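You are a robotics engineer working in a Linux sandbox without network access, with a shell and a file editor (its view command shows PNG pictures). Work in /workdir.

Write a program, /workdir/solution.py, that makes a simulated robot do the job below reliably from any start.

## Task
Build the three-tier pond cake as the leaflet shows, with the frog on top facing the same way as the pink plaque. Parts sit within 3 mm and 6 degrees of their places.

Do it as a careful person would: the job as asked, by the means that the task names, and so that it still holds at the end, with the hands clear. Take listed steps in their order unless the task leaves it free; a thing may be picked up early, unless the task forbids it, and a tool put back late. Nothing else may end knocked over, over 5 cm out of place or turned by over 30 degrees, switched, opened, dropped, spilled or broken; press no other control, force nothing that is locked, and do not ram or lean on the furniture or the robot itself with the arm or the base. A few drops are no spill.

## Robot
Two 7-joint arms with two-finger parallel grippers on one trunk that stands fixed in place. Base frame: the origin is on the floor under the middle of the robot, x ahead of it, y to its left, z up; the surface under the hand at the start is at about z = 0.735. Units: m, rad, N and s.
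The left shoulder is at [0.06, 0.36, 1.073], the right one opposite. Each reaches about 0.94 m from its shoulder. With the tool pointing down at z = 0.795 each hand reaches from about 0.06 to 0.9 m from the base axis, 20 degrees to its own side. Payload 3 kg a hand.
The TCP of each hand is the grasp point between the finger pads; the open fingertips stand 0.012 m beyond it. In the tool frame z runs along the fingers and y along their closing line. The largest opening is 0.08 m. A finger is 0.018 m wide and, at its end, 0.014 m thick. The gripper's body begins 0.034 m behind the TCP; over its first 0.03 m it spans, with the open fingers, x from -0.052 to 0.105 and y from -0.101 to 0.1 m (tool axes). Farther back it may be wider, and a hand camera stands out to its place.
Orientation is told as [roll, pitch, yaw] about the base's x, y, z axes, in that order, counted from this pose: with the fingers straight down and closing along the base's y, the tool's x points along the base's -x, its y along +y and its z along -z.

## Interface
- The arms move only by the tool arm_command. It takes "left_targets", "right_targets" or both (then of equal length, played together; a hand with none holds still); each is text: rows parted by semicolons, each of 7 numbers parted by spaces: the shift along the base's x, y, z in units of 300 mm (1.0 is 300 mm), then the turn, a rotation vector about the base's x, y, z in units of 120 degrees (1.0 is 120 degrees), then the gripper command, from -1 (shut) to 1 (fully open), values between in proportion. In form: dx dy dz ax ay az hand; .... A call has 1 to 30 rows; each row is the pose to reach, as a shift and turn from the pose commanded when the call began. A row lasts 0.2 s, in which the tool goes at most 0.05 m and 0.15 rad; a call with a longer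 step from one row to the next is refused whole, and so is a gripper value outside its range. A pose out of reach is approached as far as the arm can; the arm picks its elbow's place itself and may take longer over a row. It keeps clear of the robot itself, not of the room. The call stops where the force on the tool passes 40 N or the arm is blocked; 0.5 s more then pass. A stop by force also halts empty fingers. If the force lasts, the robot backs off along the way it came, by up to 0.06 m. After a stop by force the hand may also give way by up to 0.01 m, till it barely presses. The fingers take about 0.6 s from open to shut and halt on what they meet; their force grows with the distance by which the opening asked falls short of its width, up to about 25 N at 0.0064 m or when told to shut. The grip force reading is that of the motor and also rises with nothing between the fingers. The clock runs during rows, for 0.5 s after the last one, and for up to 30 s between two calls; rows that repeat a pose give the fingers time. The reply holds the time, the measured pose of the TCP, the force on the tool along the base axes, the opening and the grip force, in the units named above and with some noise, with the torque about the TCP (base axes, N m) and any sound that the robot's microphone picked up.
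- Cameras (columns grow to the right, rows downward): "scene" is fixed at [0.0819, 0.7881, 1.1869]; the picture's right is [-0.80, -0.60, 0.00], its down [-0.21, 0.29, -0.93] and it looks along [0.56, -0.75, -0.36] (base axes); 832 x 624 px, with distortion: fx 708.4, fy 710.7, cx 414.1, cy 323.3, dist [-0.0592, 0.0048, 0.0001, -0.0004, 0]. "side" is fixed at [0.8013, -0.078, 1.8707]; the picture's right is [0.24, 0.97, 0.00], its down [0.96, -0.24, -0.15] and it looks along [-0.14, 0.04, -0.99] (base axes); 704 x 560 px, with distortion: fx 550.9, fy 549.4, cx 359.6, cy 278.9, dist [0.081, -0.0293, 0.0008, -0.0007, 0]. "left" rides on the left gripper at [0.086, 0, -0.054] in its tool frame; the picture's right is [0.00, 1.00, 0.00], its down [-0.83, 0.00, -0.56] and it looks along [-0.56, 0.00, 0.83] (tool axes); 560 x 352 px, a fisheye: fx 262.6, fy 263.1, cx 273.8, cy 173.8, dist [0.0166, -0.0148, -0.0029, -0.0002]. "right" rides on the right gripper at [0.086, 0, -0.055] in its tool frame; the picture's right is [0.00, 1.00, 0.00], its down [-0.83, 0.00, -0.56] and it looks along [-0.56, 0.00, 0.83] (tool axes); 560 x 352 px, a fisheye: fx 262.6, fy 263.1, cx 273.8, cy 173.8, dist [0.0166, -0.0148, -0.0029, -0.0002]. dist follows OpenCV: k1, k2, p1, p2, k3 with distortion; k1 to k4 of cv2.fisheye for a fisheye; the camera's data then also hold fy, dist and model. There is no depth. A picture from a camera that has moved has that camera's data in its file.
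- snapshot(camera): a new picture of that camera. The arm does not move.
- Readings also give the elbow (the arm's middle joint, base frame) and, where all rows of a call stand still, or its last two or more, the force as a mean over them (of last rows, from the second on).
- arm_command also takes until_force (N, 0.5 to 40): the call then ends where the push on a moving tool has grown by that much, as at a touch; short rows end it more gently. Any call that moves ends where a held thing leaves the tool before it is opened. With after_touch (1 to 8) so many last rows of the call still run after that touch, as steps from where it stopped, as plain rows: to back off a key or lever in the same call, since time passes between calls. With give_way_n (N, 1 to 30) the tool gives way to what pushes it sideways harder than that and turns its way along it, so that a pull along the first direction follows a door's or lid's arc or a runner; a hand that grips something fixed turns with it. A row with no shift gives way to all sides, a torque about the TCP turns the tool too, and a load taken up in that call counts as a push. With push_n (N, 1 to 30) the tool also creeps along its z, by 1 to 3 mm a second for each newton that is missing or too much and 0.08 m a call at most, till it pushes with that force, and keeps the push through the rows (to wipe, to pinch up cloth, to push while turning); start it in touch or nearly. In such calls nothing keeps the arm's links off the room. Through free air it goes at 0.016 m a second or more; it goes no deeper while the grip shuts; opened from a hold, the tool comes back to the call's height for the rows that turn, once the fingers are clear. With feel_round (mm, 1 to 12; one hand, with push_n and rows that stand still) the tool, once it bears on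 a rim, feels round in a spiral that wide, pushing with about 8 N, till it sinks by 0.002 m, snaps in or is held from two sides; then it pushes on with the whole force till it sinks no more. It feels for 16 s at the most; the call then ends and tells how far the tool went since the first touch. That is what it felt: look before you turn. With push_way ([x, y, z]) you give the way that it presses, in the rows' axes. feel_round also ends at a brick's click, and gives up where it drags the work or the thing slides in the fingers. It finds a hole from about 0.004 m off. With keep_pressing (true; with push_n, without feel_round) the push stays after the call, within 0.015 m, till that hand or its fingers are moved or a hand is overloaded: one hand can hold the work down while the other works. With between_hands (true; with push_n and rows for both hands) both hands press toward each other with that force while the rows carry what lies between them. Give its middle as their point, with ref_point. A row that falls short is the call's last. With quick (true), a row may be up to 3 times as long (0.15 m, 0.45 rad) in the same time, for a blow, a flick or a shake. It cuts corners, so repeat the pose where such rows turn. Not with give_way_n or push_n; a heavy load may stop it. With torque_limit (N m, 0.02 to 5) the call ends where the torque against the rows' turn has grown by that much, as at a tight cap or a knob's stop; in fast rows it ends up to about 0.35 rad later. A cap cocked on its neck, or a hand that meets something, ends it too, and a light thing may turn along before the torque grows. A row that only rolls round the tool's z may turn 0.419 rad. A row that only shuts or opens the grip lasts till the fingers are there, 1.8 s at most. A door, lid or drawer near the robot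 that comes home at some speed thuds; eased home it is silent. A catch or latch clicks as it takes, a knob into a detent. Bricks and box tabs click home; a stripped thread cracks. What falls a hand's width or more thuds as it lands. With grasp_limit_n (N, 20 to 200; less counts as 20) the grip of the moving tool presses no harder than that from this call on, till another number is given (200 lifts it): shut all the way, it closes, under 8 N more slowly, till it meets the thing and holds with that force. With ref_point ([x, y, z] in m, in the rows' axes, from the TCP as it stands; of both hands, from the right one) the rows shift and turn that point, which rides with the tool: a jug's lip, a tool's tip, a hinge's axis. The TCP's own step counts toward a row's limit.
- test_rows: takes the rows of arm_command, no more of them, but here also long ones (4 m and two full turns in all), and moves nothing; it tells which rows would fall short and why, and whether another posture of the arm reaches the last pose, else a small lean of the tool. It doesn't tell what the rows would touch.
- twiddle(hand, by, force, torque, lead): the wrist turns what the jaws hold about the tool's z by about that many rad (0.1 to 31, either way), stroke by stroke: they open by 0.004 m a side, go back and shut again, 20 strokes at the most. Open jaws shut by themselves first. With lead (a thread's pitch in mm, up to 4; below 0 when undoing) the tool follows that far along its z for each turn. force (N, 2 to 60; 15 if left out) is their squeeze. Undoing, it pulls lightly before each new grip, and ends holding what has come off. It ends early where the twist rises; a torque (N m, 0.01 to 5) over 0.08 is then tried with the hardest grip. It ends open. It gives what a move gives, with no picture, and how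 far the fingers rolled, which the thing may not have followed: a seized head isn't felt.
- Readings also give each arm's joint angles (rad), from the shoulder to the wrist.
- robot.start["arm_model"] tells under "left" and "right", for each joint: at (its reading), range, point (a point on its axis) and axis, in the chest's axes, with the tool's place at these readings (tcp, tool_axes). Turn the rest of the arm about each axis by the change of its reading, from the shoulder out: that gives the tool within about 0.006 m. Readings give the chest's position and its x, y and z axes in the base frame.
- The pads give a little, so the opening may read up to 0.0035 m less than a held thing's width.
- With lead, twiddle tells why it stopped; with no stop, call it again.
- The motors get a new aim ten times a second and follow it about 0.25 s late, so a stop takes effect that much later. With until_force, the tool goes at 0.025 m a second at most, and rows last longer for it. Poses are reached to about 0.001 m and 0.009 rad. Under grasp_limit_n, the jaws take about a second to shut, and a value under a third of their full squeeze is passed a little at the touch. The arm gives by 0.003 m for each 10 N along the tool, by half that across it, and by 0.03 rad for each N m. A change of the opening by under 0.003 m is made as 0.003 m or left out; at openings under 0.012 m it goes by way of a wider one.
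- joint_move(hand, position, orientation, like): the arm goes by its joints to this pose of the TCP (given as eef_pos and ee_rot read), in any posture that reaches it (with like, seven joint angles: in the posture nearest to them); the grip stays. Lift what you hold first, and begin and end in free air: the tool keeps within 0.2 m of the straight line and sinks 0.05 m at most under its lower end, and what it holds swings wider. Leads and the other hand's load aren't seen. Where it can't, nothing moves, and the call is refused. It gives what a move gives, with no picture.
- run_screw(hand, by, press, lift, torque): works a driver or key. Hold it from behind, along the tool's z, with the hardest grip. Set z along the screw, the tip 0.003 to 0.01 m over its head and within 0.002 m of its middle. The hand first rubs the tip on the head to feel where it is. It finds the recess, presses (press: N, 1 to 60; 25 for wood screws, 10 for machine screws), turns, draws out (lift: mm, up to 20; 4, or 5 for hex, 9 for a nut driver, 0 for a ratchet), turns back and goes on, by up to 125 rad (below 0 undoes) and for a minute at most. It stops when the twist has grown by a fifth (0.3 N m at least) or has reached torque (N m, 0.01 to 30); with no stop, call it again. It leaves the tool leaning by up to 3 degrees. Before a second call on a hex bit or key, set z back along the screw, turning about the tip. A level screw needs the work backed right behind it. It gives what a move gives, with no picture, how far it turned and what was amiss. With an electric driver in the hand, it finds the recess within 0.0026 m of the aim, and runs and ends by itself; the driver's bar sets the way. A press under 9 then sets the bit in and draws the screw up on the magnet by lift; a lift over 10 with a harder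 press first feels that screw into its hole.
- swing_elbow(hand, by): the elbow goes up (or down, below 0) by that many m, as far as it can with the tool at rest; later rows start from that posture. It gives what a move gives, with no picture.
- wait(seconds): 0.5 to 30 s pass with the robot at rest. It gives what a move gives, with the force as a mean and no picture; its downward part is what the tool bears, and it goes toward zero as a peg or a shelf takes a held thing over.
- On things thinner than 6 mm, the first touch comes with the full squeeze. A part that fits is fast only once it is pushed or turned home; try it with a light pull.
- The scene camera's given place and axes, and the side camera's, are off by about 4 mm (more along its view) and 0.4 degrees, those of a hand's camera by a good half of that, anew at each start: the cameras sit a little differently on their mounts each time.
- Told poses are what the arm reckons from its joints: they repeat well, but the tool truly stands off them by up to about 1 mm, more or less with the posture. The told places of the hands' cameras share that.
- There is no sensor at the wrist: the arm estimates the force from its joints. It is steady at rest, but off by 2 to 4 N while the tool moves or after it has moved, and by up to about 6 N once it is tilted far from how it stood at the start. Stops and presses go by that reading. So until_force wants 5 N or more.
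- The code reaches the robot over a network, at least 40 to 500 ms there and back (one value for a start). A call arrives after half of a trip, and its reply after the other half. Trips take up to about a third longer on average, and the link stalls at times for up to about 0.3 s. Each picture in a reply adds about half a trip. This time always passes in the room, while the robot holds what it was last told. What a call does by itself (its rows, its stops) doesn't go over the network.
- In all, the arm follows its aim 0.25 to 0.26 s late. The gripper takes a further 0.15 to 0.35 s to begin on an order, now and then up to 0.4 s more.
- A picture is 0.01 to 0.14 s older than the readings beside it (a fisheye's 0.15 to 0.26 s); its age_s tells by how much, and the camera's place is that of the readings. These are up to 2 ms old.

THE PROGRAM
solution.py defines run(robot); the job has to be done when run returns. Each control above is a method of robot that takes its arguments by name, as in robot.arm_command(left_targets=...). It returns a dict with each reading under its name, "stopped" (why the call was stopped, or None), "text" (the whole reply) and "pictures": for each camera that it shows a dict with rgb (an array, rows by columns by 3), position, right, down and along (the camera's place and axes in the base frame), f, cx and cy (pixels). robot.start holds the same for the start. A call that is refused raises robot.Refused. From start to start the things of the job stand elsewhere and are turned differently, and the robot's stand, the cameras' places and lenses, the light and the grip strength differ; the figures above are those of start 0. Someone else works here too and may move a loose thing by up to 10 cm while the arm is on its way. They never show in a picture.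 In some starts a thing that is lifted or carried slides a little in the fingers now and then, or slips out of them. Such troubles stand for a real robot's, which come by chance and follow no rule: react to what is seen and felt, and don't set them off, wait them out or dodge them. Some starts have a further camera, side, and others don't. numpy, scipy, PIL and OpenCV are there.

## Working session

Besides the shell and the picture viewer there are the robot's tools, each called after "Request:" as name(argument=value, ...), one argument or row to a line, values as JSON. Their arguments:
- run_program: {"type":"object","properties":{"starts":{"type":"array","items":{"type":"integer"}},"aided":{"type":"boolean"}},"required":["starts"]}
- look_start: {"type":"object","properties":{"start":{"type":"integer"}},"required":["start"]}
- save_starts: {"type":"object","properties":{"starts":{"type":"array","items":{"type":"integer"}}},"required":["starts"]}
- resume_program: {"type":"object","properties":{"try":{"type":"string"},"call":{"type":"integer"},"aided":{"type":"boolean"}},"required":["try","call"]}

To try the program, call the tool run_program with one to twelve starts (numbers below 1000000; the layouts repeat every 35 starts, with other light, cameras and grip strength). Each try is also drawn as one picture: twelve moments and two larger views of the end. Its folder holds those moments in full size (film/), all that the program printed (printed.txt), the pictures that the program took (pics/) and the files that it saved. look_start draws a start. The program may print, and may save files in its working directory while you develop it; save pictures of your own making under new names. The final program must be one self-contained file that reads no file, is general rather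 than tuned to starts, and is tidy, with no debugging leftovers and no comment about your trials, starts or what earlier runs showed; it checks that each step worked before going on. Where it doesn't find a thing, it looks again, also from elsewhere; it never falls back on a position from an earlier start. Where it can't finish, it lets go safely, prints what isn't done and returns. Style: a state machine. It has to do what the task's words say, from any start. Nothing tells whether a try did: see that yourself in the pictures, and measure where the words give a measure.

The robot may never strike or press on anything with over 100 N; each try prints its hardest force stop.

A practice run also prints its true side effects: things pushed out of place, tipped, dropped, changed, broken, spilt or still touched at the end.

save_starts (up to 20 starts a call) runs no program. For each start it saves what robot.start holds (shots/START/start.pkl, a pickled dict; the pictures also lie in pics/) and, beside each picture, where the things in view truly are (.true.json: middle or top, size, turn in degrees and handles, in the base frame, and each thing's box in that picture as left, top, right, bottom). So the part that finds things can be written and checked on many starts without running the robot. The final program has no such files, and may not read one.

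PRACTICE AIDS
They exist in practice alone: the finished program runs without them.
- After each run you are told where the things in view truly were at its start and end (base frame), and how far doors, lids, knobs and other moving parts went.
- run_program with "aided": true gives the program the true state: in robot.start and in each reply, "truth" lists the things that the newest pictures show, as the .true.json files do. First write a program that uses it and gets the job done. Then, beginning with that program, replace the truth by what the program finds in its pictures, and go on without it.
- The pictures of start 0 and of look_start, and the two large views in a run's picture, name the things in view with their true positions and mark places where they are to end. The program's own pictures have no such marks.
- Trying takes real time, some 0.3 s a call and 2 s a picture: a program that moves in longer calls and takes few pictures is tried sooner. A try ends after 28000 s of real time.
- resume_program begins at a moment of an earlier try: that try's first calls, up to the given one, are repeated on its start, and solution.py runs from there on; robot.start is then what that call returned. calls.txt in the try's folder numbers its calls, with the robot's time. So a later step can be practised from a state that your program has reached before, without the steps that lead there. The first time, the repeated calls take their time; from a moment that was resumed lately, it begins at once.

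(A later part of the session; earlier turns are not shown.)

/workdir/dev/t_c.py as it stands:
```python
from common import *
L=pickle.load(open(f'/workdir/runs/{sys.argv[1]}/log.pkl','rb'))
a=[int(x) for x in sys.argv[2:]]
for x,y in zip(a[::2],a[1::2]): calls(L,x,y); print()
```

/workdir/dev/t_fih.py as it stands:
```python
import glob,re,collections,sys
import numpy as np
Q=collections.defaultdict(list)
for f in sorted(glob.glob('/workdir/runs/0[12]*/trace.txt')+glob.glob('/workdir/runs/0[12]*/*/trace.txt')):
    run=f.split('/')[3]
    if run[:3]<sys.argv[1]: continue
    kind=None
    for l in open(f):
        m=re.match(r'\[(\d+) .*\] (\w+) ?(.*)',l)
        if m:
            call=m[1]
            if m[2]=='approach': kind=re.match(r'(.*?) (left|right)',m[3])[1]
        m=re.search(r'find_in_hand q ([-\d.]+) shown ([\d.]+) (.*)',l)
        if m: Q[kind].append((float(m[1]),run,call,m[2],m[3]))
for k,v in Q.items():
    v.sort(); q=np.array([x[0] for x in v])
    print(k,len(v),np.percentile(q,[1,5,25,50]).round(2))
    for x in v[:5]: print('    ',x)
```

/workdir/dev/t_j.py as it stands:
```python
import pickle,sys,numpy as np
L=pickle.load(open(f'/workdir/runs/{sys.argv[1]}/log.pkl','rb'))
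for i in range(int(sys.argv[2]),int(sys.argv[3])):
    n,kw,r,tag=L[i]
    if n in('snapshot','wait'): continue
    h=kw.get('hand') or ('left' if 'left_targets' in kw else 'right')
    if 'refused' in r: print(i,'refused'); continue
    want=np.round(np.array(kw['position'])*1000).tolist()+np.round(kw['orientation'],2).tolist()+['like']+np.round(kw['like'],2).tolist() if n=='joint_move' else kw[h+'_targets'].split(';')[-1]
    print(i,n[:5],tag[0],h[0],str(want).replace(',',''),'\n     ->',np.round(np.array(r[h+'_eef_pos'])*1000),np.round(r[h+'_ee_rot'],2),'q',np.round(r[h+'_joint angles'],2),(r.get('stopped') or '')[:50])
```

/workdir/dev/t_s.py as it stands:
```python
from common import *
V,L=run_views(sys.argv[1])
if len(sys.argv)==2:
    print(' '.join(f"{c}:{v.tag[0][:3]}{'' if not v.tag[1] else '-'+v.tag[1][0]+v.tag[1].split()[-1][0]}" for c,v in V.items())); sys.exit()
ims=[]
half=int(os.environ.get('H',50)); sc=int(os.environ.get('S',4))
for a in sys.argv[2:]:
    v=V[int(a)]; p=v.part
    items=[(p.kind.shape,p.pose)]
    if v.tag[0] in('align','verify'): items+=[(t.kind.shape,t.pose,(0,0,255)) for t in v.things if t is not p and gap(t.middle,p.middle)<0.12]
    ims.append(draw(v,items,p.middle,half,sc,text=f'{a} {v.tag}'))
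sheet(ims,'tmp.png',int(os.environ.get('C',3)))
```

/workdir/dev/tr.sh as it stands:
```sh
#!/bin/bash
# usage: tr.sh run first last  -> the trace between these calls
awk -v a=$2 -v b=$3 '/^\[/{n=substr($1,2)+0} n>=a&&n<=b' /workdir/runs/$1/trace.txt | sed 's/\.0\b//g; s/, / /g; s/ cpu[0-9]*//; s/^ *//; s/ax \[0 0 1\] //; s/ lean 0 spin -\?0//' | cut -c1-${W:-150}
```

```bash
cd /workdir; export OPENBLAS_NUM_THREADS=1; grep -m3 -n approach runs/022_start38/trace.txt; sed -i "s/m=re.match(r'\\\\\[(\\\\d+) .\*\\\\\] (\\\\w+) ?(.\*)',l)/m=re.match(r'\\\\[(\\\\d+) t\\\\d+ cpu\\\\d+\\\\] (\\\\w+) ?(.*)',l)/" dev/t_fih.py; grep -n "re.match" dev/t_fih.py; python dev/t_fih.py 018
```

```text
72:[97 t167 cpu41] approach pink lily left cost 3.8 [889.3, 70.3, 735.0] ax [0.0, 0.0, 1.0] yaw -115 tilt -36/-36 -> None
82:[113 t207 cpu43] approach pillar left cost 0.3 [487.9, 407.9, 735.0] ax [0.0, 0.0, 1.0] yaw 0 tilt -12/-12 -> [30.0, -30.0]
101:[134 t236 cpu45] approach pillar left cost 0.2 [516.2, 366.0, 735.0] ax [0.0, 0.0, 1.0] yaw -0 tilt -12/-12 -> [30.0, 30.0]
9:        m=re.match(r'\[(\d+) t\d+ cpu\d+\] (\w+) ?(.*)',l)
12:            if m[2]=='approach': kind=re.match(r'(.*?) (left|right)',m[3])[1]
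pillar 308 [0.44 0.65 0.82 0.89]
     (0.37, '018_start26', '127', '0.44', 'd [0.8, -1.3, -0.1] foot [0.6, -0.8, -0.1] lean 0.8 spin -0')
     (0.38, '020_start30', '189', '0.85', 'd [2.0, 4.2, -0.9] foot [-0.1, -0.7, -0.5] lean 8.0 spin 1')
     (0.38, '021_start59', '99', '0.69', 'd [-0.8, 1.3, -16.5] foot [-0.7, 1.1, -16.5] lean 0.4 spin -1')
     (0.44, '019_start4', '91', '0.84', 'd [-0.2, -0.2, -0.4] foot [-0.6, 0.3, -0.4] lean 0.9 spin -0')
     (0.45, '020_start30', '189', '0.85', 'd [-0.0, 0.1, 0.0] foot [-0.0, 0.1, 0.0] lean 0.1 spin 0')
bulrush 218 [0.55 0.65 0.8  0.85]
     (0.2, '022_start38', '253', '0.76', 'd [-13.5, -5.5, -9.0] foot [1.2, 0.7, -6.9] lean 15.4 spin 2')
     (0.34, '022_start38', '253', '0.80', 'd [12.9, 5.7, -8.4] foot [36.4, 13.9, -2.9] lean 24.6 spin -2')
     (0.55, '022_start61', '244', '0.72', 'd [-0.3, -0.0, -0.1] foot [0.1, 0.0, -0.1] lean 0.4 spin -0')
     (0.56, '018_start13', '169', '0.71', 'd [-0.1, -0.0, -0.0] foot [0.1, 0.0, -0.0] lean 0.2 spin 0')
     (0.56, '018_start26', '260', '0.72', 'd [-0.2, 0.0, -0.1] foot [0.2, 0.1, -0.1] lean 0.3 spin -0')
yellow lily 166 [0.46 0.53 0.62 0.69]
     (0.38, '020_start23', '397', '0.71', 'd [0.4, 0.2, 0.0] foot [0.6, 0.4, 0.0] lean 0.6 spin 8')
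     (0.4, '021_start63', '287', '0.72', 'd [-0.5, 0.1, -0.1] foot [-0.6, 0.1, -0.1] lean 0.0 spin -1')
     (0.49, '020_start31', '345', '0.73', 'd [-0.0, -0.3, -0.1] foot [0.0, -0.4, -0.1] lean 0.1 spin 2')
     (0.5, '019_start1', '311', '0.75', 'd [-0.0, 0.0, -0.0] foot [-0.1, -0.1, -0.0] lean 0.1 spin -0')
     (0.52, '019_start1', '311', '0.75', 'd [-0.3, 0.1, -0.1] foot [-0.4, -0.1, -0.1] lean 0.5 spin 0')
pink lily 245 [0.4  0.51 0.62 0.69]
     (0.38, '018_start14', '298', '0.66', 'd [0.1, -0.1, 0.1] foot [0.1, -0.1, 0.1] lean 0.1 spin 4')
     (0.38, '018_start14', '298', '0.68', 'd [-0.0, -0.1, 0.1] foot [-0.2, -0.2, 0.1] lean 0.5 spin 2')
     (0.4, '020_start31', '286', '0.72', 'd [-0.6, -0.2, -0.1] foot [-0.6, -0.3, -0.1] lean 0.2 spin -0')
     (0.4, '020_start31', '295', '0.72', 'd [-0.0, -0.0, -0.1] foot [-0.1, -0.1, -0.1] lean 0.2 spin 0')
     (0.42, '019_start22', '292', '0.77', 'd [0.0, -3.0, -6.2] foot [0.0, -2.7, -6.2] lean 0.5 spin -2')
middle tier 68 [0.5  0.58 0.79 0.84]
     (0.5, '018_start13', '358', '0.84', 'd [-0.1, 0.3, -0.3] foot [0.3, 0.2, -0.3] lean 0.4 spin 0')
     (0.5, '018_start7', '353', '0.84', 'd [-0.5, -0.2, -0.2] foot [-0.6, 0.2, -0.2] lean 0.4 spin 1')
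     (0.52, '018_start7', '353', '0.84', 'd [0.0, -0.2, -0.1] foot [0.3, 0.1, -0.1] lean 0.3 spin -0')
     (0.54, '018_start7', '353', '0.84', 'd [-0.1, 0.2, -0.1] foot [-0.1, 0.2, -0.1] lean 0.0 spin -2')
     (0.65, '020_start23', '471', '0.84', 'd [0.0, 0.2, -0.3] foot [0.9, 0.0, -0.2] lean 0.7 spin 0')
white lily 280 [0.36 0.44 0.55 0.61]
     (0.27, '020_start31', '451', '0.72', 'd [-0.1, 0.0, -0.0] foot [-0.0, 0.1, -0.0] lean 0.3 spin 0')
     (0.32, '020_start31', '451', '0.71', 'd [-0.0, 0.4, -0.0] foot [0.4, 0.3, 0.0] lean 0.8 spin -3')
     (0.33, '019_start16', '389', '0.64', 'd [-0.1, 0.1, -0.1] foot [0.0, 0.1, -0.1] lean 0.3 spin -0')
     (0.37, '020_start31', '517', '0.73', 'd [0.2, -0.1, -0.3] foot [0.3, -0.1, -0.3] lean 0.2 spin 1')
     (0.38, '019_start16', '450', '0.70', 'd [-0.0, -1.0, -0.1] foot [-0.0, -0.9, -0.1] lean 0.1 spin 1')
small tier 71 [0.44 0.57 0.69 0.79]
     (0.43, '018_start26', '563', '0.73', 'd [-0.0, -0.0, -0.1] foot [-0.1, 0.0, -0.1] lean 0.2 spin 0')
     (0.45, '018_start26', '563', '0.73', 'd [-0.0, 0.0, -0.0] foot [-0.1, 0.1, -0.0] lean 0.3 spin -0')
     (0.56, '018_start14', '540', '0.75', 'd [0.1, 0.1, -0.0] foot [0.3, -0.0, -0.0] lean 0.7 spin -0')
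     (0.57, '018_start11', '461', '0.79', 'd [0.0, -0.0, -0.0] foot [-0.0, -0.0, -0.0] lean 0.0 spin -0')
     (0.58, '018_start14', '540', '0.75', 'd [0.0, 0.0, -0.0] foot [0.0, 0.1, -0.0] lean 0.1 spin -0')
lily pad 74 [0.49 0.56 0.69 0.76]
     (0.47, '019_start6', '539', '0.85', 'd [0.1, -0.0, -0.1] foot [0.1, -0.0, -0.1] lean 0.1 spin -0')
     (0.5, '020_start30', '874', '0.83', 'd [0.2, 0.1, -0.1] foot [0.2, 0.1, -0.1] lean 0.2 spin -0')
     (0.52, '020_start30', '874', '0.83', 'd [-0.2, 0.0, -0.1] foot [-0.2, 0.0, -0.1] lean 0.0 spin -0')
     (0.56, '019_start10', '525', '0.87', 'd [-0.3, 0.1, -0.1] foot [-0.2, 0.1, -0.1] lean 0.2 spin 0')
     (0.56, '019_start4', '544', '0.83', 'd [0.1, -0.1, -0.0] foot [0.1, -0.1, -0.0] lean 0.2 spin -0')
frog 62 [0.5  0.54 0.66 0.72]
     (0.49, '018_start11', '501', '0.75', 'd [0.1, 0.0, -0.0] foot [0.1, 0.1, -0.0] lean 0.2 spin -1')
     (0.51, '019_start10', '547', '0.71', 'd [0.8, -0.2, 0.0] foot [1.0, -0.4, 0.0] lean 0.5 spin -2')
     (0.53, '021_start59', '549', '0.66', 'd [0.1, 0.1, 0.0] foot [0.3, 0.1, 0.0] lean 0.8 spin -0')
     (0.54, '021_start52', '528', '0.68', 'd [0.0, -0.1, 0.0] foot [0.2, -0.2, 0.0] lean 0.6 spin 1')
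     (0.58, '019_start10', '547', '0.71', 'd [-0.1, 0.0, 0.0] foot [0.0, -0.0, 0.0] lean 0.4 spin 1')
```

```bash
cd /workdir; export OPENBLAS_NUM_THREADS=1; W=170 dev/tr.sh 022_start92 0 40; python dev/t_j.py 022_start92 20 32 | cut -c1-300
```

```text
[0 t0] orient 
find_fixture large cake [631.1 -31.1 735] yaw 180 q 0.72
find_fixture racks [631.4 -316.2 735] yaw -0 q 0.64
find_fixture leaflet [814.9 -251.3 735] yaw -9 q 1.16
[6 t6] calibrate 
calibrate [634.8 -29.8 735] yaw 180 q [1.36 1.42 1.47]
calibrate [634.7 -29.8 735] yaw 180 q [1.42 1.32 1.38]
[26 t38] survey 
identify middle tier at [489 -215 735] from 290 v[38] q 0.09 [524.9 -181.4 735] yaw -32
identify middle tier at [445 201 735] from 327 v[51] q 0.10 [440.4 213.7 735] yaw -27
identify middle tier at [609 245 735] from 316 v[41] q 0.10 [595.4 230.6 735] yaw -1
identify middle tier at [669 173 735] from 325 v[48] q 0.16 [676.4 194.1 735] yaw -25
identify middle tier at [621 177 735] from 307 v[41] q 0.11 [643.4 167.3 735] yaw 2
identify middle tier at [613 -499 735] from 297 v[29] q 0.09 [610.8 -499.1 735] yaw 6
identify middle tier at [445 -315 735] from 306 v[29] q 0.08 [425.5 -292.6 735] yaw -4
identify middle tier at [581 217 735] from 297 v[41] q 0.10 [595.4 230.5 735] yaw -1
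identify middle tier at [701 -155 735] from 287 v[35] q 0.00 
identify middle tier at [577 265 735] from 337 v[51] q 0.05 [590.6 258.8 735] yaw 66
identify middle tier at [433 -271 735] from 322 v[38] q 0.03 [441.1 -248.8 735] yaw -6
identify middle tier at [805 205 735] from 317 v[45] q 0.87 [806.4 210.9 735] yaw -10
identify middle tier at [806 211 735] from 319 v[45] q 0.87 [806.4 210.9 735] yaw -10
identify small tier at [809 377 735] from 296 v[48] q 1.03 [812.3 383.4 735] yaw 0
identify small tier at [812 383 735] from 298 v[48] q 1.03 [812.3 383.4 735] yaw 0
identify lily pad at [689 397 735] from 173 v[54] q 1.11 [690 401.4 735] yaw -0
identify frog at [473 149 735] from 357 v[51] q 0.45 [469.9 150 750.5] ax [-0.72 0.69 0] yaw -134
identify frog at [456 164 735] from 347 v[51] q 0.45 [469.9 150 750.5] ax [-0.72 0.69 0] yaw -134
identify frog at [456 164 735] from 172 v[58] q 0.69 [471 147 735] yaw -77
identify bulrush at [701 -347 755] from 273 v[32] q 1.21 [699.9 -347.2 741] yaw 0
identify bulrush at [700 -347 755] from 274 v[32] q 1.21 [699.9 -347.2 741] yaw 0
identify bulrush at [701 -411 755] from 275 v[32] q 1.15 [699.8 -410.7 741] yaw 0
identify bulrush at [700 -411 755] from 276 v[32] q 1.15 [699.8 -410.7 741] yaw 0
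identify bulrush at [697 -283 755] from 320 v[35] q 1.05 [699.3 -281.8 741] yaw 0
identify bulrush at [699 -282 755] from 318 v[35] q 1.05 [699.3 -281.8 741] yaw 0
identify pink lily at [689 -463 735] from 171 v[63] q 0.63 [691.3 -466.1 735] yaw 21
identify pink lily at [449 -451 735] from 151 v[67] q 0.58 [449.4 -453.6 735] yaw -100
identify pink lily at [697 -215 755] from 151 v[71] q 0.58 [699 -218.7 740] yaw 18
identify yellow lily at [753 -259 735] from 195 v[71] q 0.46 [751.9 -259.2 735] yaw 17
identify yellow lily at [752 -259 735] from 195 v[71] q 0.46 [751.9 -259.2 735] yaw 17
identify yellow lily at [752 -259 735] from 171 v[75] q 0.55 [752.3 -259.6 735] yaw 17
identify yellow lily at [473 -183 735] from 151 v[79] q 0.66 [472.6 -181.3 735] yaw -25
identify pillar at [421 -303 735] from 216 v[67] q 0.13 [411.7 -304.7 735] yaw -0
identify pillar at [621 -519 735] from 307 v[29] q 0.19 [623.6 -527.3 795] ax [0 0 -1] yaw -180
identify pillar at [493 -239 735] from 178 v[79] q 0.11 [494.5 -256.2 795] ax [0 0 -1] yaw -180
identify pillar at [673 -167 735] from 176 v[71] q 0.12 [665.3 -183.9 795] ax [0 0 -1] yaw -180
identify pillar at [609 181 735] from 215 v[58] q 0.57 [623.1 173.7 735] yaw -0
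identify pillar at [623 174 735] from 226 v[58] q 0.57 [623.1 173.7 735] yaw -0
identify pillar at [623 174 735] from 173 v[84] q 1.04 [620.7 175.5 735] yaw 0
identify pillar at [645 -163 735] from 176 v[71] q 0.07 [651.6 -169 735] yaw -0
identify pillar at [665 181 735] from 166 v[84] q 0.92 [670.3 168.7 735] yaw 0
identify pillar at [670 169 735] from 164 v[84] q 0.92 [670.3 168.7 735] yaw 0
identify pillar at [873 -479 735] from 286 v[63] q 0.10 [863.1 -465.2 735] yaw 0
identify pillar at [657 157 735] from 165 v[84] q 0.06 [614.6 121.7 745] ax [0.7 0.72 0] yaw 135
identify pillar at [413 -327 735] from 198 v[67] q 0.20 [412.6 -342 735] yaw -0
identify pillar at [617 273 735] from 210 v[84] q 0.33 [605.5 256 795] ax [0 -0 -1] yaw 180
identify pillar at [605 256 735] from 204 v[84] q 0.80 [613.7 245.1 735] yaw 0
identify pillar at [573 277 735] from 243 v[54] q 0.09 [615.5 273.9 745] ax [-0.97 -0.23 0] yaw 104
identify pillar at [429 -279 735] from 207 v[79] q 0.15 [462.1 -267.9 745] ax [-0.87 -0.49 0] yaw 120
identify pillar at [913 -483 735] from 320 v[63] q 0.26 [877.1 -458.9 745] ax [0.97 -0.26 0] yaw 75
identify pillar at [621 209 735] from 181 v[84] q 0.08 [621.2 195.9 735] yaw 0
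identify pillar at [733 -299 735] from 186 v[75] q 0.16 [732.1 -312.9 795] ax [0 -0 -1] yaw 180
identify pillar at [485 -215 735] from 164 v[79] q 0.13 [482.3 -213.4 735] yaw 0
identify pillar at [493 257 737] from 265 v[84] q 0.09 [473.2 259.3 797] ax [0 -0 -1] yaw 180
identify pillar at [637 185 735] from 171 v[84] q 0.15 [593.6 175.8 745] ax [1 -0.04 0] yaw -91
identify pillar at [793 197 789] from 263 v[45] q 0.00 
identify pillar at [629 -543 735] from 320 v[29] q 0.19 [623.8 -527.3 795] ax [0 -0 -1] yaw 180
identify pillar at [681 -191 735] from 171 v[71] q 0.12 [665.3 -183.8 795] ax [0 0 -1] yaw -180
identify pillar at [701 -447 735] from 177 v[63] q 0.07 [736.2 -490.3 745] ax [-0.48 0.88 -0] yaw -151
identify pillar at [529 -283 735] from 213 v[79] q 0.21 [489.6 -241.9 745] ax [0.72 -0.7 0] yaw 45
identify white lily at [421 -303 735] from 151 v[89] q 0.39 [420 -303.3 735] yaw -7
identify white lily at [621 -523 735] from 173 v[93] q 0.48 [621.2 -521.1 735] yaw 68
identify white lily at [493 -239 735] from 178 v[79] q 0.37 [489 -230.8 735] yaw 40
identify white lily at [489 -231 735] from 173 v[79] q 0.37 [489 -230.8 735] yaw 40
identify white lily at [673 -167 735] from 176 v[71] q 0.47 [695.6 -186 746] ax [-0.69 0.72 0] yaw 44
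identify white lily at [677 -167 735] from 176 v[71] q 0.45 [695.6 -185.9 746] ax [-0.7 0.71 0] yaw 44
Setback: the right arm did not get there: it fell short
21 joint calibrate r [653.0 -20.0 918.0 0.0 -0.0 0.52 'like' 0.52 0.57 0.0 1.65 0.0 0.92 -0.0] 
     -> [652. -19. 918.] [0.   0.   0.52] q [ 0.51  0.57  0.02  1.66 -0.01  0.92  0.  ] 
24 joint calibrate r [620.0 -15.0 918.0 -0.0 -0.0 2.36 'like' 0.55 0.5 0.0 1.77 0.0 0.87 -1.8] 
     -> [620. -15. 918.] [-0.    0.    2.36] q [ 0.52  0.5   0.03  1.78 -0.02  0.86 -1.79] 
27 joint survey r [534.0 -452.0 951.0 0.0 -0.0 -2.09 'like' -0.19 -0.02 0.0 2.43 -0.0 0.73 1.9] 
     -> [ 533. -452.  952.] [ 0.   -0.   -2.09] q [ 0.01 -0.02 -0.2   2.43 -0.01  0.73  1.91] 
30 joint survey r [790.0 -451.0 951.0 0.0 -0.0 -1.83 'like' -0.12 0.71 0.0 1.33 -0.0 1.1 1.71] 
     -> [ 790. -450.  951.] [ 0.   -0.   -1.83] q [-0.11  0.71 -0.01  1.34  0.01  1.09  1.7 ] 
```

```bash
cd /workdir; export OPENBLAS_NUM_THREADS=1; W=190 dev/tr.sh 022_start69 385 425;  echo ......; W=190 dev/tr.sh 022_start69 455 500; cat runs/022_start69/printed.txt | head -20; echo; W=190 dev/tr.sh 022_start88 90 125
```

```text
[390 t702] grasp 
confirm middle tier q 1.04 shown 0.87 d [-0.4 -0.1 -0] foot [-0.4 -0.1 -0]
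opening 21.5
[395 t710] carry 
[398 t716] align 
find_in_hand q 0.94 shown 0.73 d [-0.1 0.2 -0.1] foot [-0.2 0.4 -0.1] lean 0.2 spin -0
refit large cake True d [0 0 0] foot [0 0 0] q 1.08 shown 0.09
find_in_hand q 0.96 shown 0.73 d [0 -0 -0.1] foot [0 0.1 -0.1] lean 0.1 spin 0
refit large cake True d [0 0 0] foot [0 0 0] q 1.00 shown 0.08
[402 t719] insert 
left 0.3 pecks 0
[404 t724] release 
[406 t728] verify 
refit large cake True d [0 0 0] foot [0 0 0] q 1.15 shown 0.11
confirm middle tier q 0.86 shown 1.00 d [0.5 0 0] foot [0.5 0 0]
[407 t728] plan 
[407 t728] approach white lily left cost 0.5 [367.7 -142.6 735] yaw 148 tilt -12/-12 -> [0 42]
Setback: there is no free way for the left arm
[407 t728] recover 
[409 t733] relocate 
refit large cake True d [-1.2 -0.1 0] foot [-1.2 -0.1 0] q 1.11 shown 0.25
[412 t736] survey 
[412 t736] plan 
[412 t736] approach white lily right cost 1.6 [461.1 -522.9 735] yaw 148 tilt -44/-44 -> [0 42]
confirm white lily q 0.28 shown 1.00 d [-0.8 -0.5 0] foot [-0.8 -0.5 0]
identify white lily at [461 -523 735] from 177 v[416] q 0.28 [460.3 -523.4 735] yaw -31
[416 t746] grasp 
confirm white lily q 0.65 shown 0.99 d [-0.1 -0.3 0] foot [-0.1 -0.3 0]
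opening 20.8
[421 t754] carry 
[423 t760] align 
find_in_hand q 0.53 shown 0.68 d [0.3 0.2 0] foot [0.2 0.2 0] lean 0.2 spin 0
refit middle tier True d [2.4 0 0] foot [2.4 0 0] q 0.92 shown 0.80
find_in_hand q 0.54 shown 0.68 d [0 -0 0] foot [-0 -0.2 0] lean 0.4 spin -0
refit middle tier True d [0.2 -0.7 0] foot [0.2 -0.7 0] q 0.97 shown 0.83
......
[455 t810] verify 
refit middle tier True d [0.4 0.4 0] foot [0.4 0.4 0] q 0.48 shown 0.76
confirm white lily q 0.42 shown 0.97 d [0.9 0.1 -0] foot [0.9 0.1 -0]
[456 t810] plan 
[456 t810] approach white lily right cost 0.5 [380.2 -451.4 735] yaw -51 tilt -0/-0 -> [-0 -42]
confirm white lily q 0.24 shown 1.00 d [-0.4 0.2 0] foot [-0.4 0.2 0] lean 0 spin -1
identify white lily at [380 -451 735] from 156 v[459] q 0.24 [379.8 -451.2 735] yaw -52
[459 t815] grasp 
confirm white lily q 0.65 shown 0.99 d [-0.5 0.2 -0] foot [-0.5 0.2 -0]
opening 21.1
[463 t823] carry 
[467 t831] align 
find_in_hand q 0.67 shown 0.71 d [-0.5 -0.3 -0.1] foot [-0.5 -0.3 -0.1] lean 0 spin 1
refit middle tier True d [1.7 0.2 0] foot [1.7 0.2 0] q 0.53 shown 0.74
find_in_hand q 0.65 shown 0.71 d [-0 0 -0.1] foot [-0 -0.1 -0.1] lean 0.2 spin -0
refit middle tier True d [-0.3 -0 0] foot [-0.3 -0 0] q 0.70 shown 0.71
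[472 t836] insert 
left -0 pecks 0
[474 t841] release 
[476 t844] verify 
refit middle tier True d [-0.1 -0.1 0] foot [-0.1 -0.1 0] q 0.66 shown 0.66
confirm white lily q 0.27 shown 0.97 d [0.5 0.6 -0] foot [0.5 0.6 -0]
[477 t844] plan 
[477 t844] approach white lily right cost 0.5 [371 -210.4 735] yaw -74 tilt -24/-24 -> [-42 0]
confirm white lily q 0.21 shown 1.00 d [-0.6 -0.4 0] foot [-0.6 -0.4 0]
identify white lily at [371 -210 735] from 170 v[481] q 0.21 [370.4 -210.8 735] yaw -75
The white lily is not where it should be.
[481 t851] survey 
identify white lily at [369 -215 735] from 151 v[487] q 0.29 [370.9 -210.5 735] yaw -75
identify white lily at [421 -307 735] from 191 v[487] q 0.14 [461.7 -295.9 746] ax [-0.96 -0.28 -0] yaw 106
identify white lily at [385 -195 735] from 159 v[487] q 0.29 [370.9 -210.5 735] yaw -75
identify white lily at [371 -210 735] from 152 v[487] q 0.29 [370.9 -210.5 735] yaw -75
identify white lily at [371 -210 735] from 151 v[490] q 0.60 [371.3 -210.5 735] yaw -74
[490 t866] plan 
[490 t866] approach white lily right cost 0.6 [371.3 -210.5 735] yaw -74 tilt -0/-0 -> [-42 0]
confirm white lily q 0.27 shown 1.00 d [-0.8 -0.2 0] foot [-0.8 -0.2 0]
identify white lily at [371 -210 735] from 156 v[493] q 0.27 [370.5 -210.6 735] yaw 105
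[493 t873] grasp 
confirm white lily q 0.61 shown 0.99 d [-0.7 -0.4 -0] foot [-0.7 -0.4 -0]
opening 21.1
[497 t880] carry 
[500 t886] align 
find_in_hand q 0.50 shown 0.71 d [-0.5 0.1 -0] foot [-0.3 0.2 -0] lean 0.5 spin 0
refit middle tier True d [0.5 -0.4 0] foot [0.5 -0.4 0] q 0.57 shown 0.64
find_in_hand q 0.53 shown 0.71 d [-0.1 0 -0] foot [-0.3 -0 -0] lean 0.4 spin -0
refit middle tier True d [0 0.4 0] foot [0 0.4 0] q 0.53 shown 0.66
407 Setback: there is no free way for the left arm
477 The white lily is not where it should be.
586 The pond cake is built.
586 calls 589 wall 1893 in calls 1767

[94 t165] plan 
[94 t165] approach pillar right cost 0.9 [333.2 105.5 745] ax [0.87 -0.5 -0] yaw 60 tilt -0/-13 -> None
confirm pillar q 0.58 shown 1.00 d [-0.1 0.4 -0] foot [-0.2 0.4 -0] lean 0 spin -1
identify pillar at [366 86 735] from 138 v[98] q 0.74 [397.7 68.6 745] ax [-0.87 0.5 -0] yaw 60
[98 t175] plan 
[98 t175] approach pillar right cost 1.1 [397.7 68.6 745] ax [-0.87 0.5 -0] yaw 60 tilt -36/54 -> [-30 30]
confirm pillar q 0.80 shown 1.00 d [1.1 -1.1 -0] foot [1.2 -1 -0] lean 0.2 spin -0
identify pillar at [365 87 735] from 158 v[102] q 0.74 [398.9 67.6 745] ax [-0.87 0.49 -0] yaw 60
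[102 t182] grasp 
confirm pillar q 0.52 shown 1.00 d [-0.3 0.9 -0] foot [-0.4 0.8 -0] lean 0.2 spin 1
opening 18.8
[106 t188] carry 
Setback: the right arm did not get there: stopped in row 4 (right hand): the held thing left the tool; the commanded pose is now the measured one
[107 t190] recover 
The pillar is not where it should be.
[110 t194] relocate 
refit large cake True d [-0.4 0.2 0] foot [-0.4 0.2 0] q 0.97 shown 0.92
[113 t199] survey 
identify pillar at [349 73 735] from 230 v[117] q 0.64 [365.7 67.3 745] ax [-0.84 0.55 0] yaw 58
identify pillar at [334 88 735] from 225 v[117] q 0.64 [365.7 67.3 745] ax [-0.84 0.55 0] yaw 58
[117 t207] plan 
[117 t207] approach pillar right cost 1.7 [365.7 67.3 745] ax [-0.84 0.55 0] yaw 58 tilt -24/66 -> [-30 30]
confirm pillar q 0.02 shown 1.00 d [-4.9 6.9 0] foot [-5.3 6.3 -0] lean 1 spin -0
identify pillar at [334 88 735] from 153 v[121] q 0.14 [333 110.1 745] ax [0.44 -0.9 0] yaw -152
The pillar is not where it should be.
[121 t217] survey 
identify pillar at [353 61 735] from 244 v[126] q 0.51 [384.2 5.9 745.1] ax [-0.41 0.91 -0] yaw -153
identify pillar at [369 40 735] from 255 v[126] q 0.52 [384.3 5.6 745.1] ax [-0.41 0.91 -0] yaw -153
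identify pillar at [369 40 735] from 148 v[129] q 0.52 [353.9 70.8 745] ax [0.44 -0.9 -0] yaw 28
identify pillar at [353 321 735] from 319 v[126] q 0.13 [307.8 307.7 745] ax [0.94 0.33 0] yaw 107
identify pillar at [373 13 735] from 153 v[129] q 0.07 [374.2 9.4 795] ax [0 0 -1] yaw -180
identify pillar at [385 237 735] from 283 v[126] q 0.19 [342.8 243.8 745] ax [1 -0.01 0] yaw -90
identify pillar at [385 -239 735] from 333 v[129] q 0.12 [411.3 -287.4 745] ax [-0.48 0.88 0] yaw 29
identify pillar at [353 -167 735] from 275 v[129] q 0.14 [380.5 -136.9 745] ax [-0.53 -0.85 -0] yaw -31
identify pillar at [333 -223 735] from 154 v[135] q 0.04 [355.9 -222.3 745] ax [-0.97 -0.23 -0] yaw -76
identify pillar at [377 -263 735] from 356 v[129] q 0.09 [372.9 -285.1 735] yaw 0
identify pillar at [601 353 735] from 148 v[140] q 0.08 [647.5 383.6 745] ax [-0.86 -0.51 0] yaw -60
identify pillar at [525 285 789] from 359 v[126] q 0.20 [570.7 267 799] ax [-0.99 0.11 -0] yaw -93
identify pillar at [521 337 735] from 148 v[144] q 0.25 [530.2 346.8 735] yaw 0
identify pillar at [333 -43 735] from 278 v[126] q 0.17 [325.2 -45.3 735] yaw 0
identify pillar at [373 -35 735] from 175 v[129] q 0.16 [354.6 -35.6 735] yaw -0
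identify pillar at [521 229 791] from 148 v[148] q 0.08 [536.8 233.5 851] ax [0 -0 -1] yaw 180
identify pillar at [649 141 735] from 273 v[148] q 0.06 [657.8 156.7 795] ax [0 -0 -1] yaw 180
identify pillar at [337 -195 735] from 160 v[135] q 0.01 [281.7 -182.7 745] ax [1 0.01 0] yaw 90
identify pillar at [385 -287 735] from 183 v[135] q 0.10 [397.2 -308 745] ax [-0.55 0.83 0] yaw -148
identify pillar at [673 133 735] from 291 v[148] q 0.11 [646.9 159.1 745] ax [0.97 -0.25 -0] yaw -105
identify pillar at [349 -363 735] from 203 v[135] q 0.10 [334.4 -368.5 735] yaw -0
identify pillar at [481 373 735] from 167 v[144] q 0.08 [496.5 379.1 735] yaw -0
identify pillar at [357 -87 735] from 220 v[135] q 0.08 [322.6 -88.5 745] ax [0.88 0.48 0] yaw -61
identify pillar at [357 33 735] from 152 v[129] q 0.55 [354.3 71 745.1] ax [0.42 -0.91 -0] yaw 28
identify pillar at [370 37 735] from 148 v[129] q 0.55 [354.5 71.1 745] ax [0.42 -0.91 -0] yaw 27
identify pillar at [370 37 735] from 167 v[152] q 0.44 [384.9 5.2 745] ax [-0.46 0.89 -0] yaw -151
identify pillar at [357 -59 735] from 294 v[126] q 0.13 [326.8 -60.7 745] ax [0.85 0.53 0] yaw 121
identify pillar at [373 337 735] from 208 v[144] q 0.15 [317.9 363 745] ax [0.97 -0.25 0] yaw 75
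identify pillar at [857 321 735] from 181 v[170] q 0.06 [847.3 326.7 795] ax [0 0 -1] yaw -180
identify pillar at [657 -359 735] from 276 v[159] q 0.21 [645.7 -361.7 735] yaw -0
identify pillar at [645 -415 735] from 273 v[159] q 0.00 
identify pillar at [369 445 735] from 257 v[144] q 0.12 [392.4 433.9 745] ax [-1 -0 0] yaw -90
identify pillar at [381 21 735] from 149 v[129] q 0.50 [385.1 6 745] ax [-0.49 0.87 0] yaw 30
identify pillar at [366 39 735] from 149 v[129] q 0.55 [354.5 71.1 745] ax [0.42 -0.91 -0] yaw 27
identify pillar at [366 39 735] from 167 v[174] q 0.55 [353.3 73.1 744.9] ax [0.42 -0.91 0] yaw -152
```

```bash
cd /workdir; export OPENBLAS_NUM_THREADS=1; python dev/t_j.py 022_start92 90 104 | cut -c1-300; python dev/t_c.py 022_start92 92 102 | cut -c1-200;  python dev/t_c.py 022_start88 100 110 | cut -c1-200; H=70 S=3 python dev/t_s.py 022_start88 98 102 105 121; grep -n "^\[" runs/022_start88/trace.txt | sed -n 14,50p | cut -c1-170
```

```text
90 arm_c survey r 0.00166 -0.00067 0.09955 -0.00000 0.00095 0.00191 1.00000 
     -> [ 458. -303.  856.] [0. 0. 0.] q [ 0.1   0.03  0.04  2.72 -0.    0.4   0.14] 
91 joint survey r [634.0 -474.0 856.0 0.0 0.26 1.31 'like' -0.15 0.44 0.0 2.05 -0.4 0.72 -1.14] 
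     -> [ 634. -474.  856.] [0.   0.26 1.31] q [-0.13  0.44 -0.02  2.05 -0.39  0.71 -1.15] 
92 arm_c survey r 0.00002 -0.00013 -0.07475 -0.00007 -0.00002 -0.00005 1.00000 
     -> [ 634. -474.  834.] [-0.    0.26  1.31] q [-0.13  0.49 -0.03  2.05 -0.4   0.67 -1.13] 
94 arm_c survey r 0.00044 0.00053 0.10178 -0.00033 -0.00087 -0.00071 1.00000 
     -> [ 634. -474.  865.] [-0.    0.26  1.31] q [-0.13  0.43 -0.02  2.05 -0.39  0.73 -1.16] 
95 joint survey r [795.0 -475.0 925.0 0.0 -0.49 -0.78 'like' -0.13 0.62 0.0 1.68 -0.6 0.53 1.13] 
     -> [ 796. -474.  925.] [-0.   -0.49 -0.78] q [-0.13  0.62 -0.    1.68 -0.6   0.53  1.13] 
98 joint survey r [738.0 -455.0 919.0 -0.0 0.26 0.26 'like' -0.11 0.73 0.0 1.34 -0.1 1.31 -0.34] 
     -> [ 738. -455.  919.] [0.   0.26 0.26] q [-0.12  0.73  0.    1.35 -0.1   1.31 -0.34] 
101 arm_c survey r 0.00104 -0.00140 1.06636 0.00048 -0.00175 -0.00083 1.00000 
     -> [ 736. -454. 1168.] [0.   0.26 0.26] q [-0.1   0.84 -0.03  0.5  -0.08  2.04 -0.4 ] 
103 joint relocate r [609.0 -37.0 1059.0 -0.0 -0.0 0.26 'like' 0.53 0.28 0.0 1.73 -0.0 1.13 0.27] 
     -> [ 609.  -36. 1059.] [-0.    0.    0.26] q [ 0.48  0.28  0.06  1.73 -0.02  1.14  0.28] 
92 arm_c survey r 2 {} t161.3 [ 634.3 -473.7  834.5] [-0.002  0.262  1.307] F [-1.9  0.4  1.7] o80.0 
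93 snap right ('survey', None)
94 arm_c survey r 2 {} t165.6 [ 634.4 -473.9  864.7] [-0.002  0.262  1.306] F [-2.4  1.3  1.7] o80.0 
95 joint survey r 1 {} t169.4 [ 795.6 -474.5  925.4] [-0.005 -0.488 -0.783] F [-1.3  1.6  2.5] o80.0 
96 wait survey r 1 {} t170.5 [ 795.1 -474.8  925.2] [-0.005 -0.488 -0.782] F [-1.   1.5  3. ] o80.0 
97 snap right ('survey', None)
98 joint survey r 1 {} t173.7 [ 738.3 -455.1  918.7] [0.    0.258 0.262] F [-0.3  2.   2.1] o80.0 
99 wait survey r 1 {} t174.8 [ 738.3 -455.2  918.7] [0.    0.258 0.26 ] F [-0.4  2.   2.1] o80.0 
100 snap right ('survey', None)
101 arm_c survey r 9 {} t177.3 [ 736.5 -454.2 1168. ] [0.    0.256 0.26 ] F [-1.7  1.1  1.7] o80.0 

100 joint approach r 1 {} t181.3 [358.6  91.4 824.5] [0.005 0.625 2.621] F [0.3 0.8 1. ] o32.3 
101 arm_c approach r 2 {} t182.2 [358.6  91.  797.2] [0.004 0.625 2.62 ] F [0.7 0.7 1.6] o32.3 
102 snap right ('approach', 'pillar')
103 arm_c grasp r 2 {} t183.6 [359.8  89.7 797.5] [0.004 0.625 2.629] F [2.  1.7 1.4] o32.3 
104 arm_c grasp r 10 {'until_force': 9} t186.2 [360.2  89.9 752.6] [0.003 0.626 2.629] F [ 2.4 -0.4  1.5] o32.3 
105 snap right ('grasp', 'pillar')
106 arm_c grasp r 3 {} t188.1 [360.2  89.8 752.7] [0.004 0.625 2.628] F [ 2.3 -0.6  1.5] o18.8 
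107 arm_c carry r 4 {} t189.6 [359.5  89.3 833.1] [0.004 0.623 2.63 ] F [1.2 0.2 1.7] o10.9 stopped in row 4 (right hand): the held thing left the tool; the commanded pose is now the measured one
108 wait recover r 1 {} t190.6 [359.7  89.6 833. ] [0.004 0.623 2.63 ] F [0.8 0.5 1.2] o0.0 
109 arm_c recover r 3 {} t192.2 [359.6  89.6 833. ] [0.004 0.623 2.63 ] F [0.7 0.6 1.4] o32.1 

79:[98 t175 cpu44] plan 
80:[98 t175 cpu45] approach pillar right cost 1.1 [397.7, 68.6, 745.0] ax [-0.87, 0.5, -0.0] yaw 60 tilt -36/54 -> [-30.0, 30.0]
83:[102 t182 cpu45] grasp 
86:[106 t188 cpu46] carry 
88:[107 t190 cpu46] recover 
90:[110 t194 cpu46] relocate 
92:[113 t199 cpu46] survey 
95:[117 t207 cpu46] plan 
96:[117 t207 cpu47] approach pillar right cost 1.7 [365.7, 67.3, 745.0] ax [-0.84, 0.55, 0.0] yaw 58 tilt -24/66 -> [-30.0, 30.0]
100:[121 t217 cpu48] survey 
136:[174 t306 cpu54] plan 
137:[174 t306 cpu57] approach pillar right cost 2.0 [353.3, 73.1, 744.9] ax [0.42, -0.91, 0.0] yaw -152 tilt -24/-11 -> None
140:[179 t320 cpu57] grasp 
143:[183 t325 cpu57] carry 
144:[186 t330 cpu57] put_down 
145:[187 t332 cpu57] release 
146:[189 t335 cpu57] plan 
147:[189 t335 cpu58] approach pillar right cost 1.8 [399.5, 93.3, 745.0] ax [-1.0, 0.0, 0.0] yaw 180 tilt -36/54 -> [-30.0, 30.0]
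150:[192 t340 cpu59] plan 
151:[192 t340 cpu61] approach pillar right cost 1.2 [324.6, 93.3, 745.0] ax [1.0, -0.02, -0.0] yaw 89 tilt -12/-12 -> None
154:[195 t347 cpu61] grasp 
157:[199 t353 cpu61] carry 
158:[203 t359 cpu61] put_down 
159:[204 t361 cpu61] release 
160:[206 t364 cpu61] plan 
161:[206 t364 cpu62] approach pillar right cost 2.1 [388.1, 66.4, 745.0] ax [-0.71, 0.71, 0.0] yaw 141 tilt -36/54 -> [30.0, 30.0]
164:[209 t368 cpu63] plan 
165:[209 t368 cpu64] approach pillar right cost 2.0 [378.9, 58.9, 745.0] ax [-0.51, 0.86, -0.0] yaw 30 tilt -36/54 -> [30.0, 30.0]
168:[212 t372 cpu64] grasp 
171:[215 t376 cpu64] carry 
172:[218 t382 cpu64] align 
176:[224 t387 cpu65] insert 
178:[226 t391 cpu65] release 
179:[228 t394 cpu65] verify 
182:[229 t394 cpu65] plan 
183:[229 t394 cpu66] approach pillar left cost 0.6 [367.4, 358.7, 735.0] ax [0.0, 0.0, 1.0] yaw 0 tilt -24/-24 -> [-30.0, 30.0]
186:[233 t404 cpu66] grasp 
```

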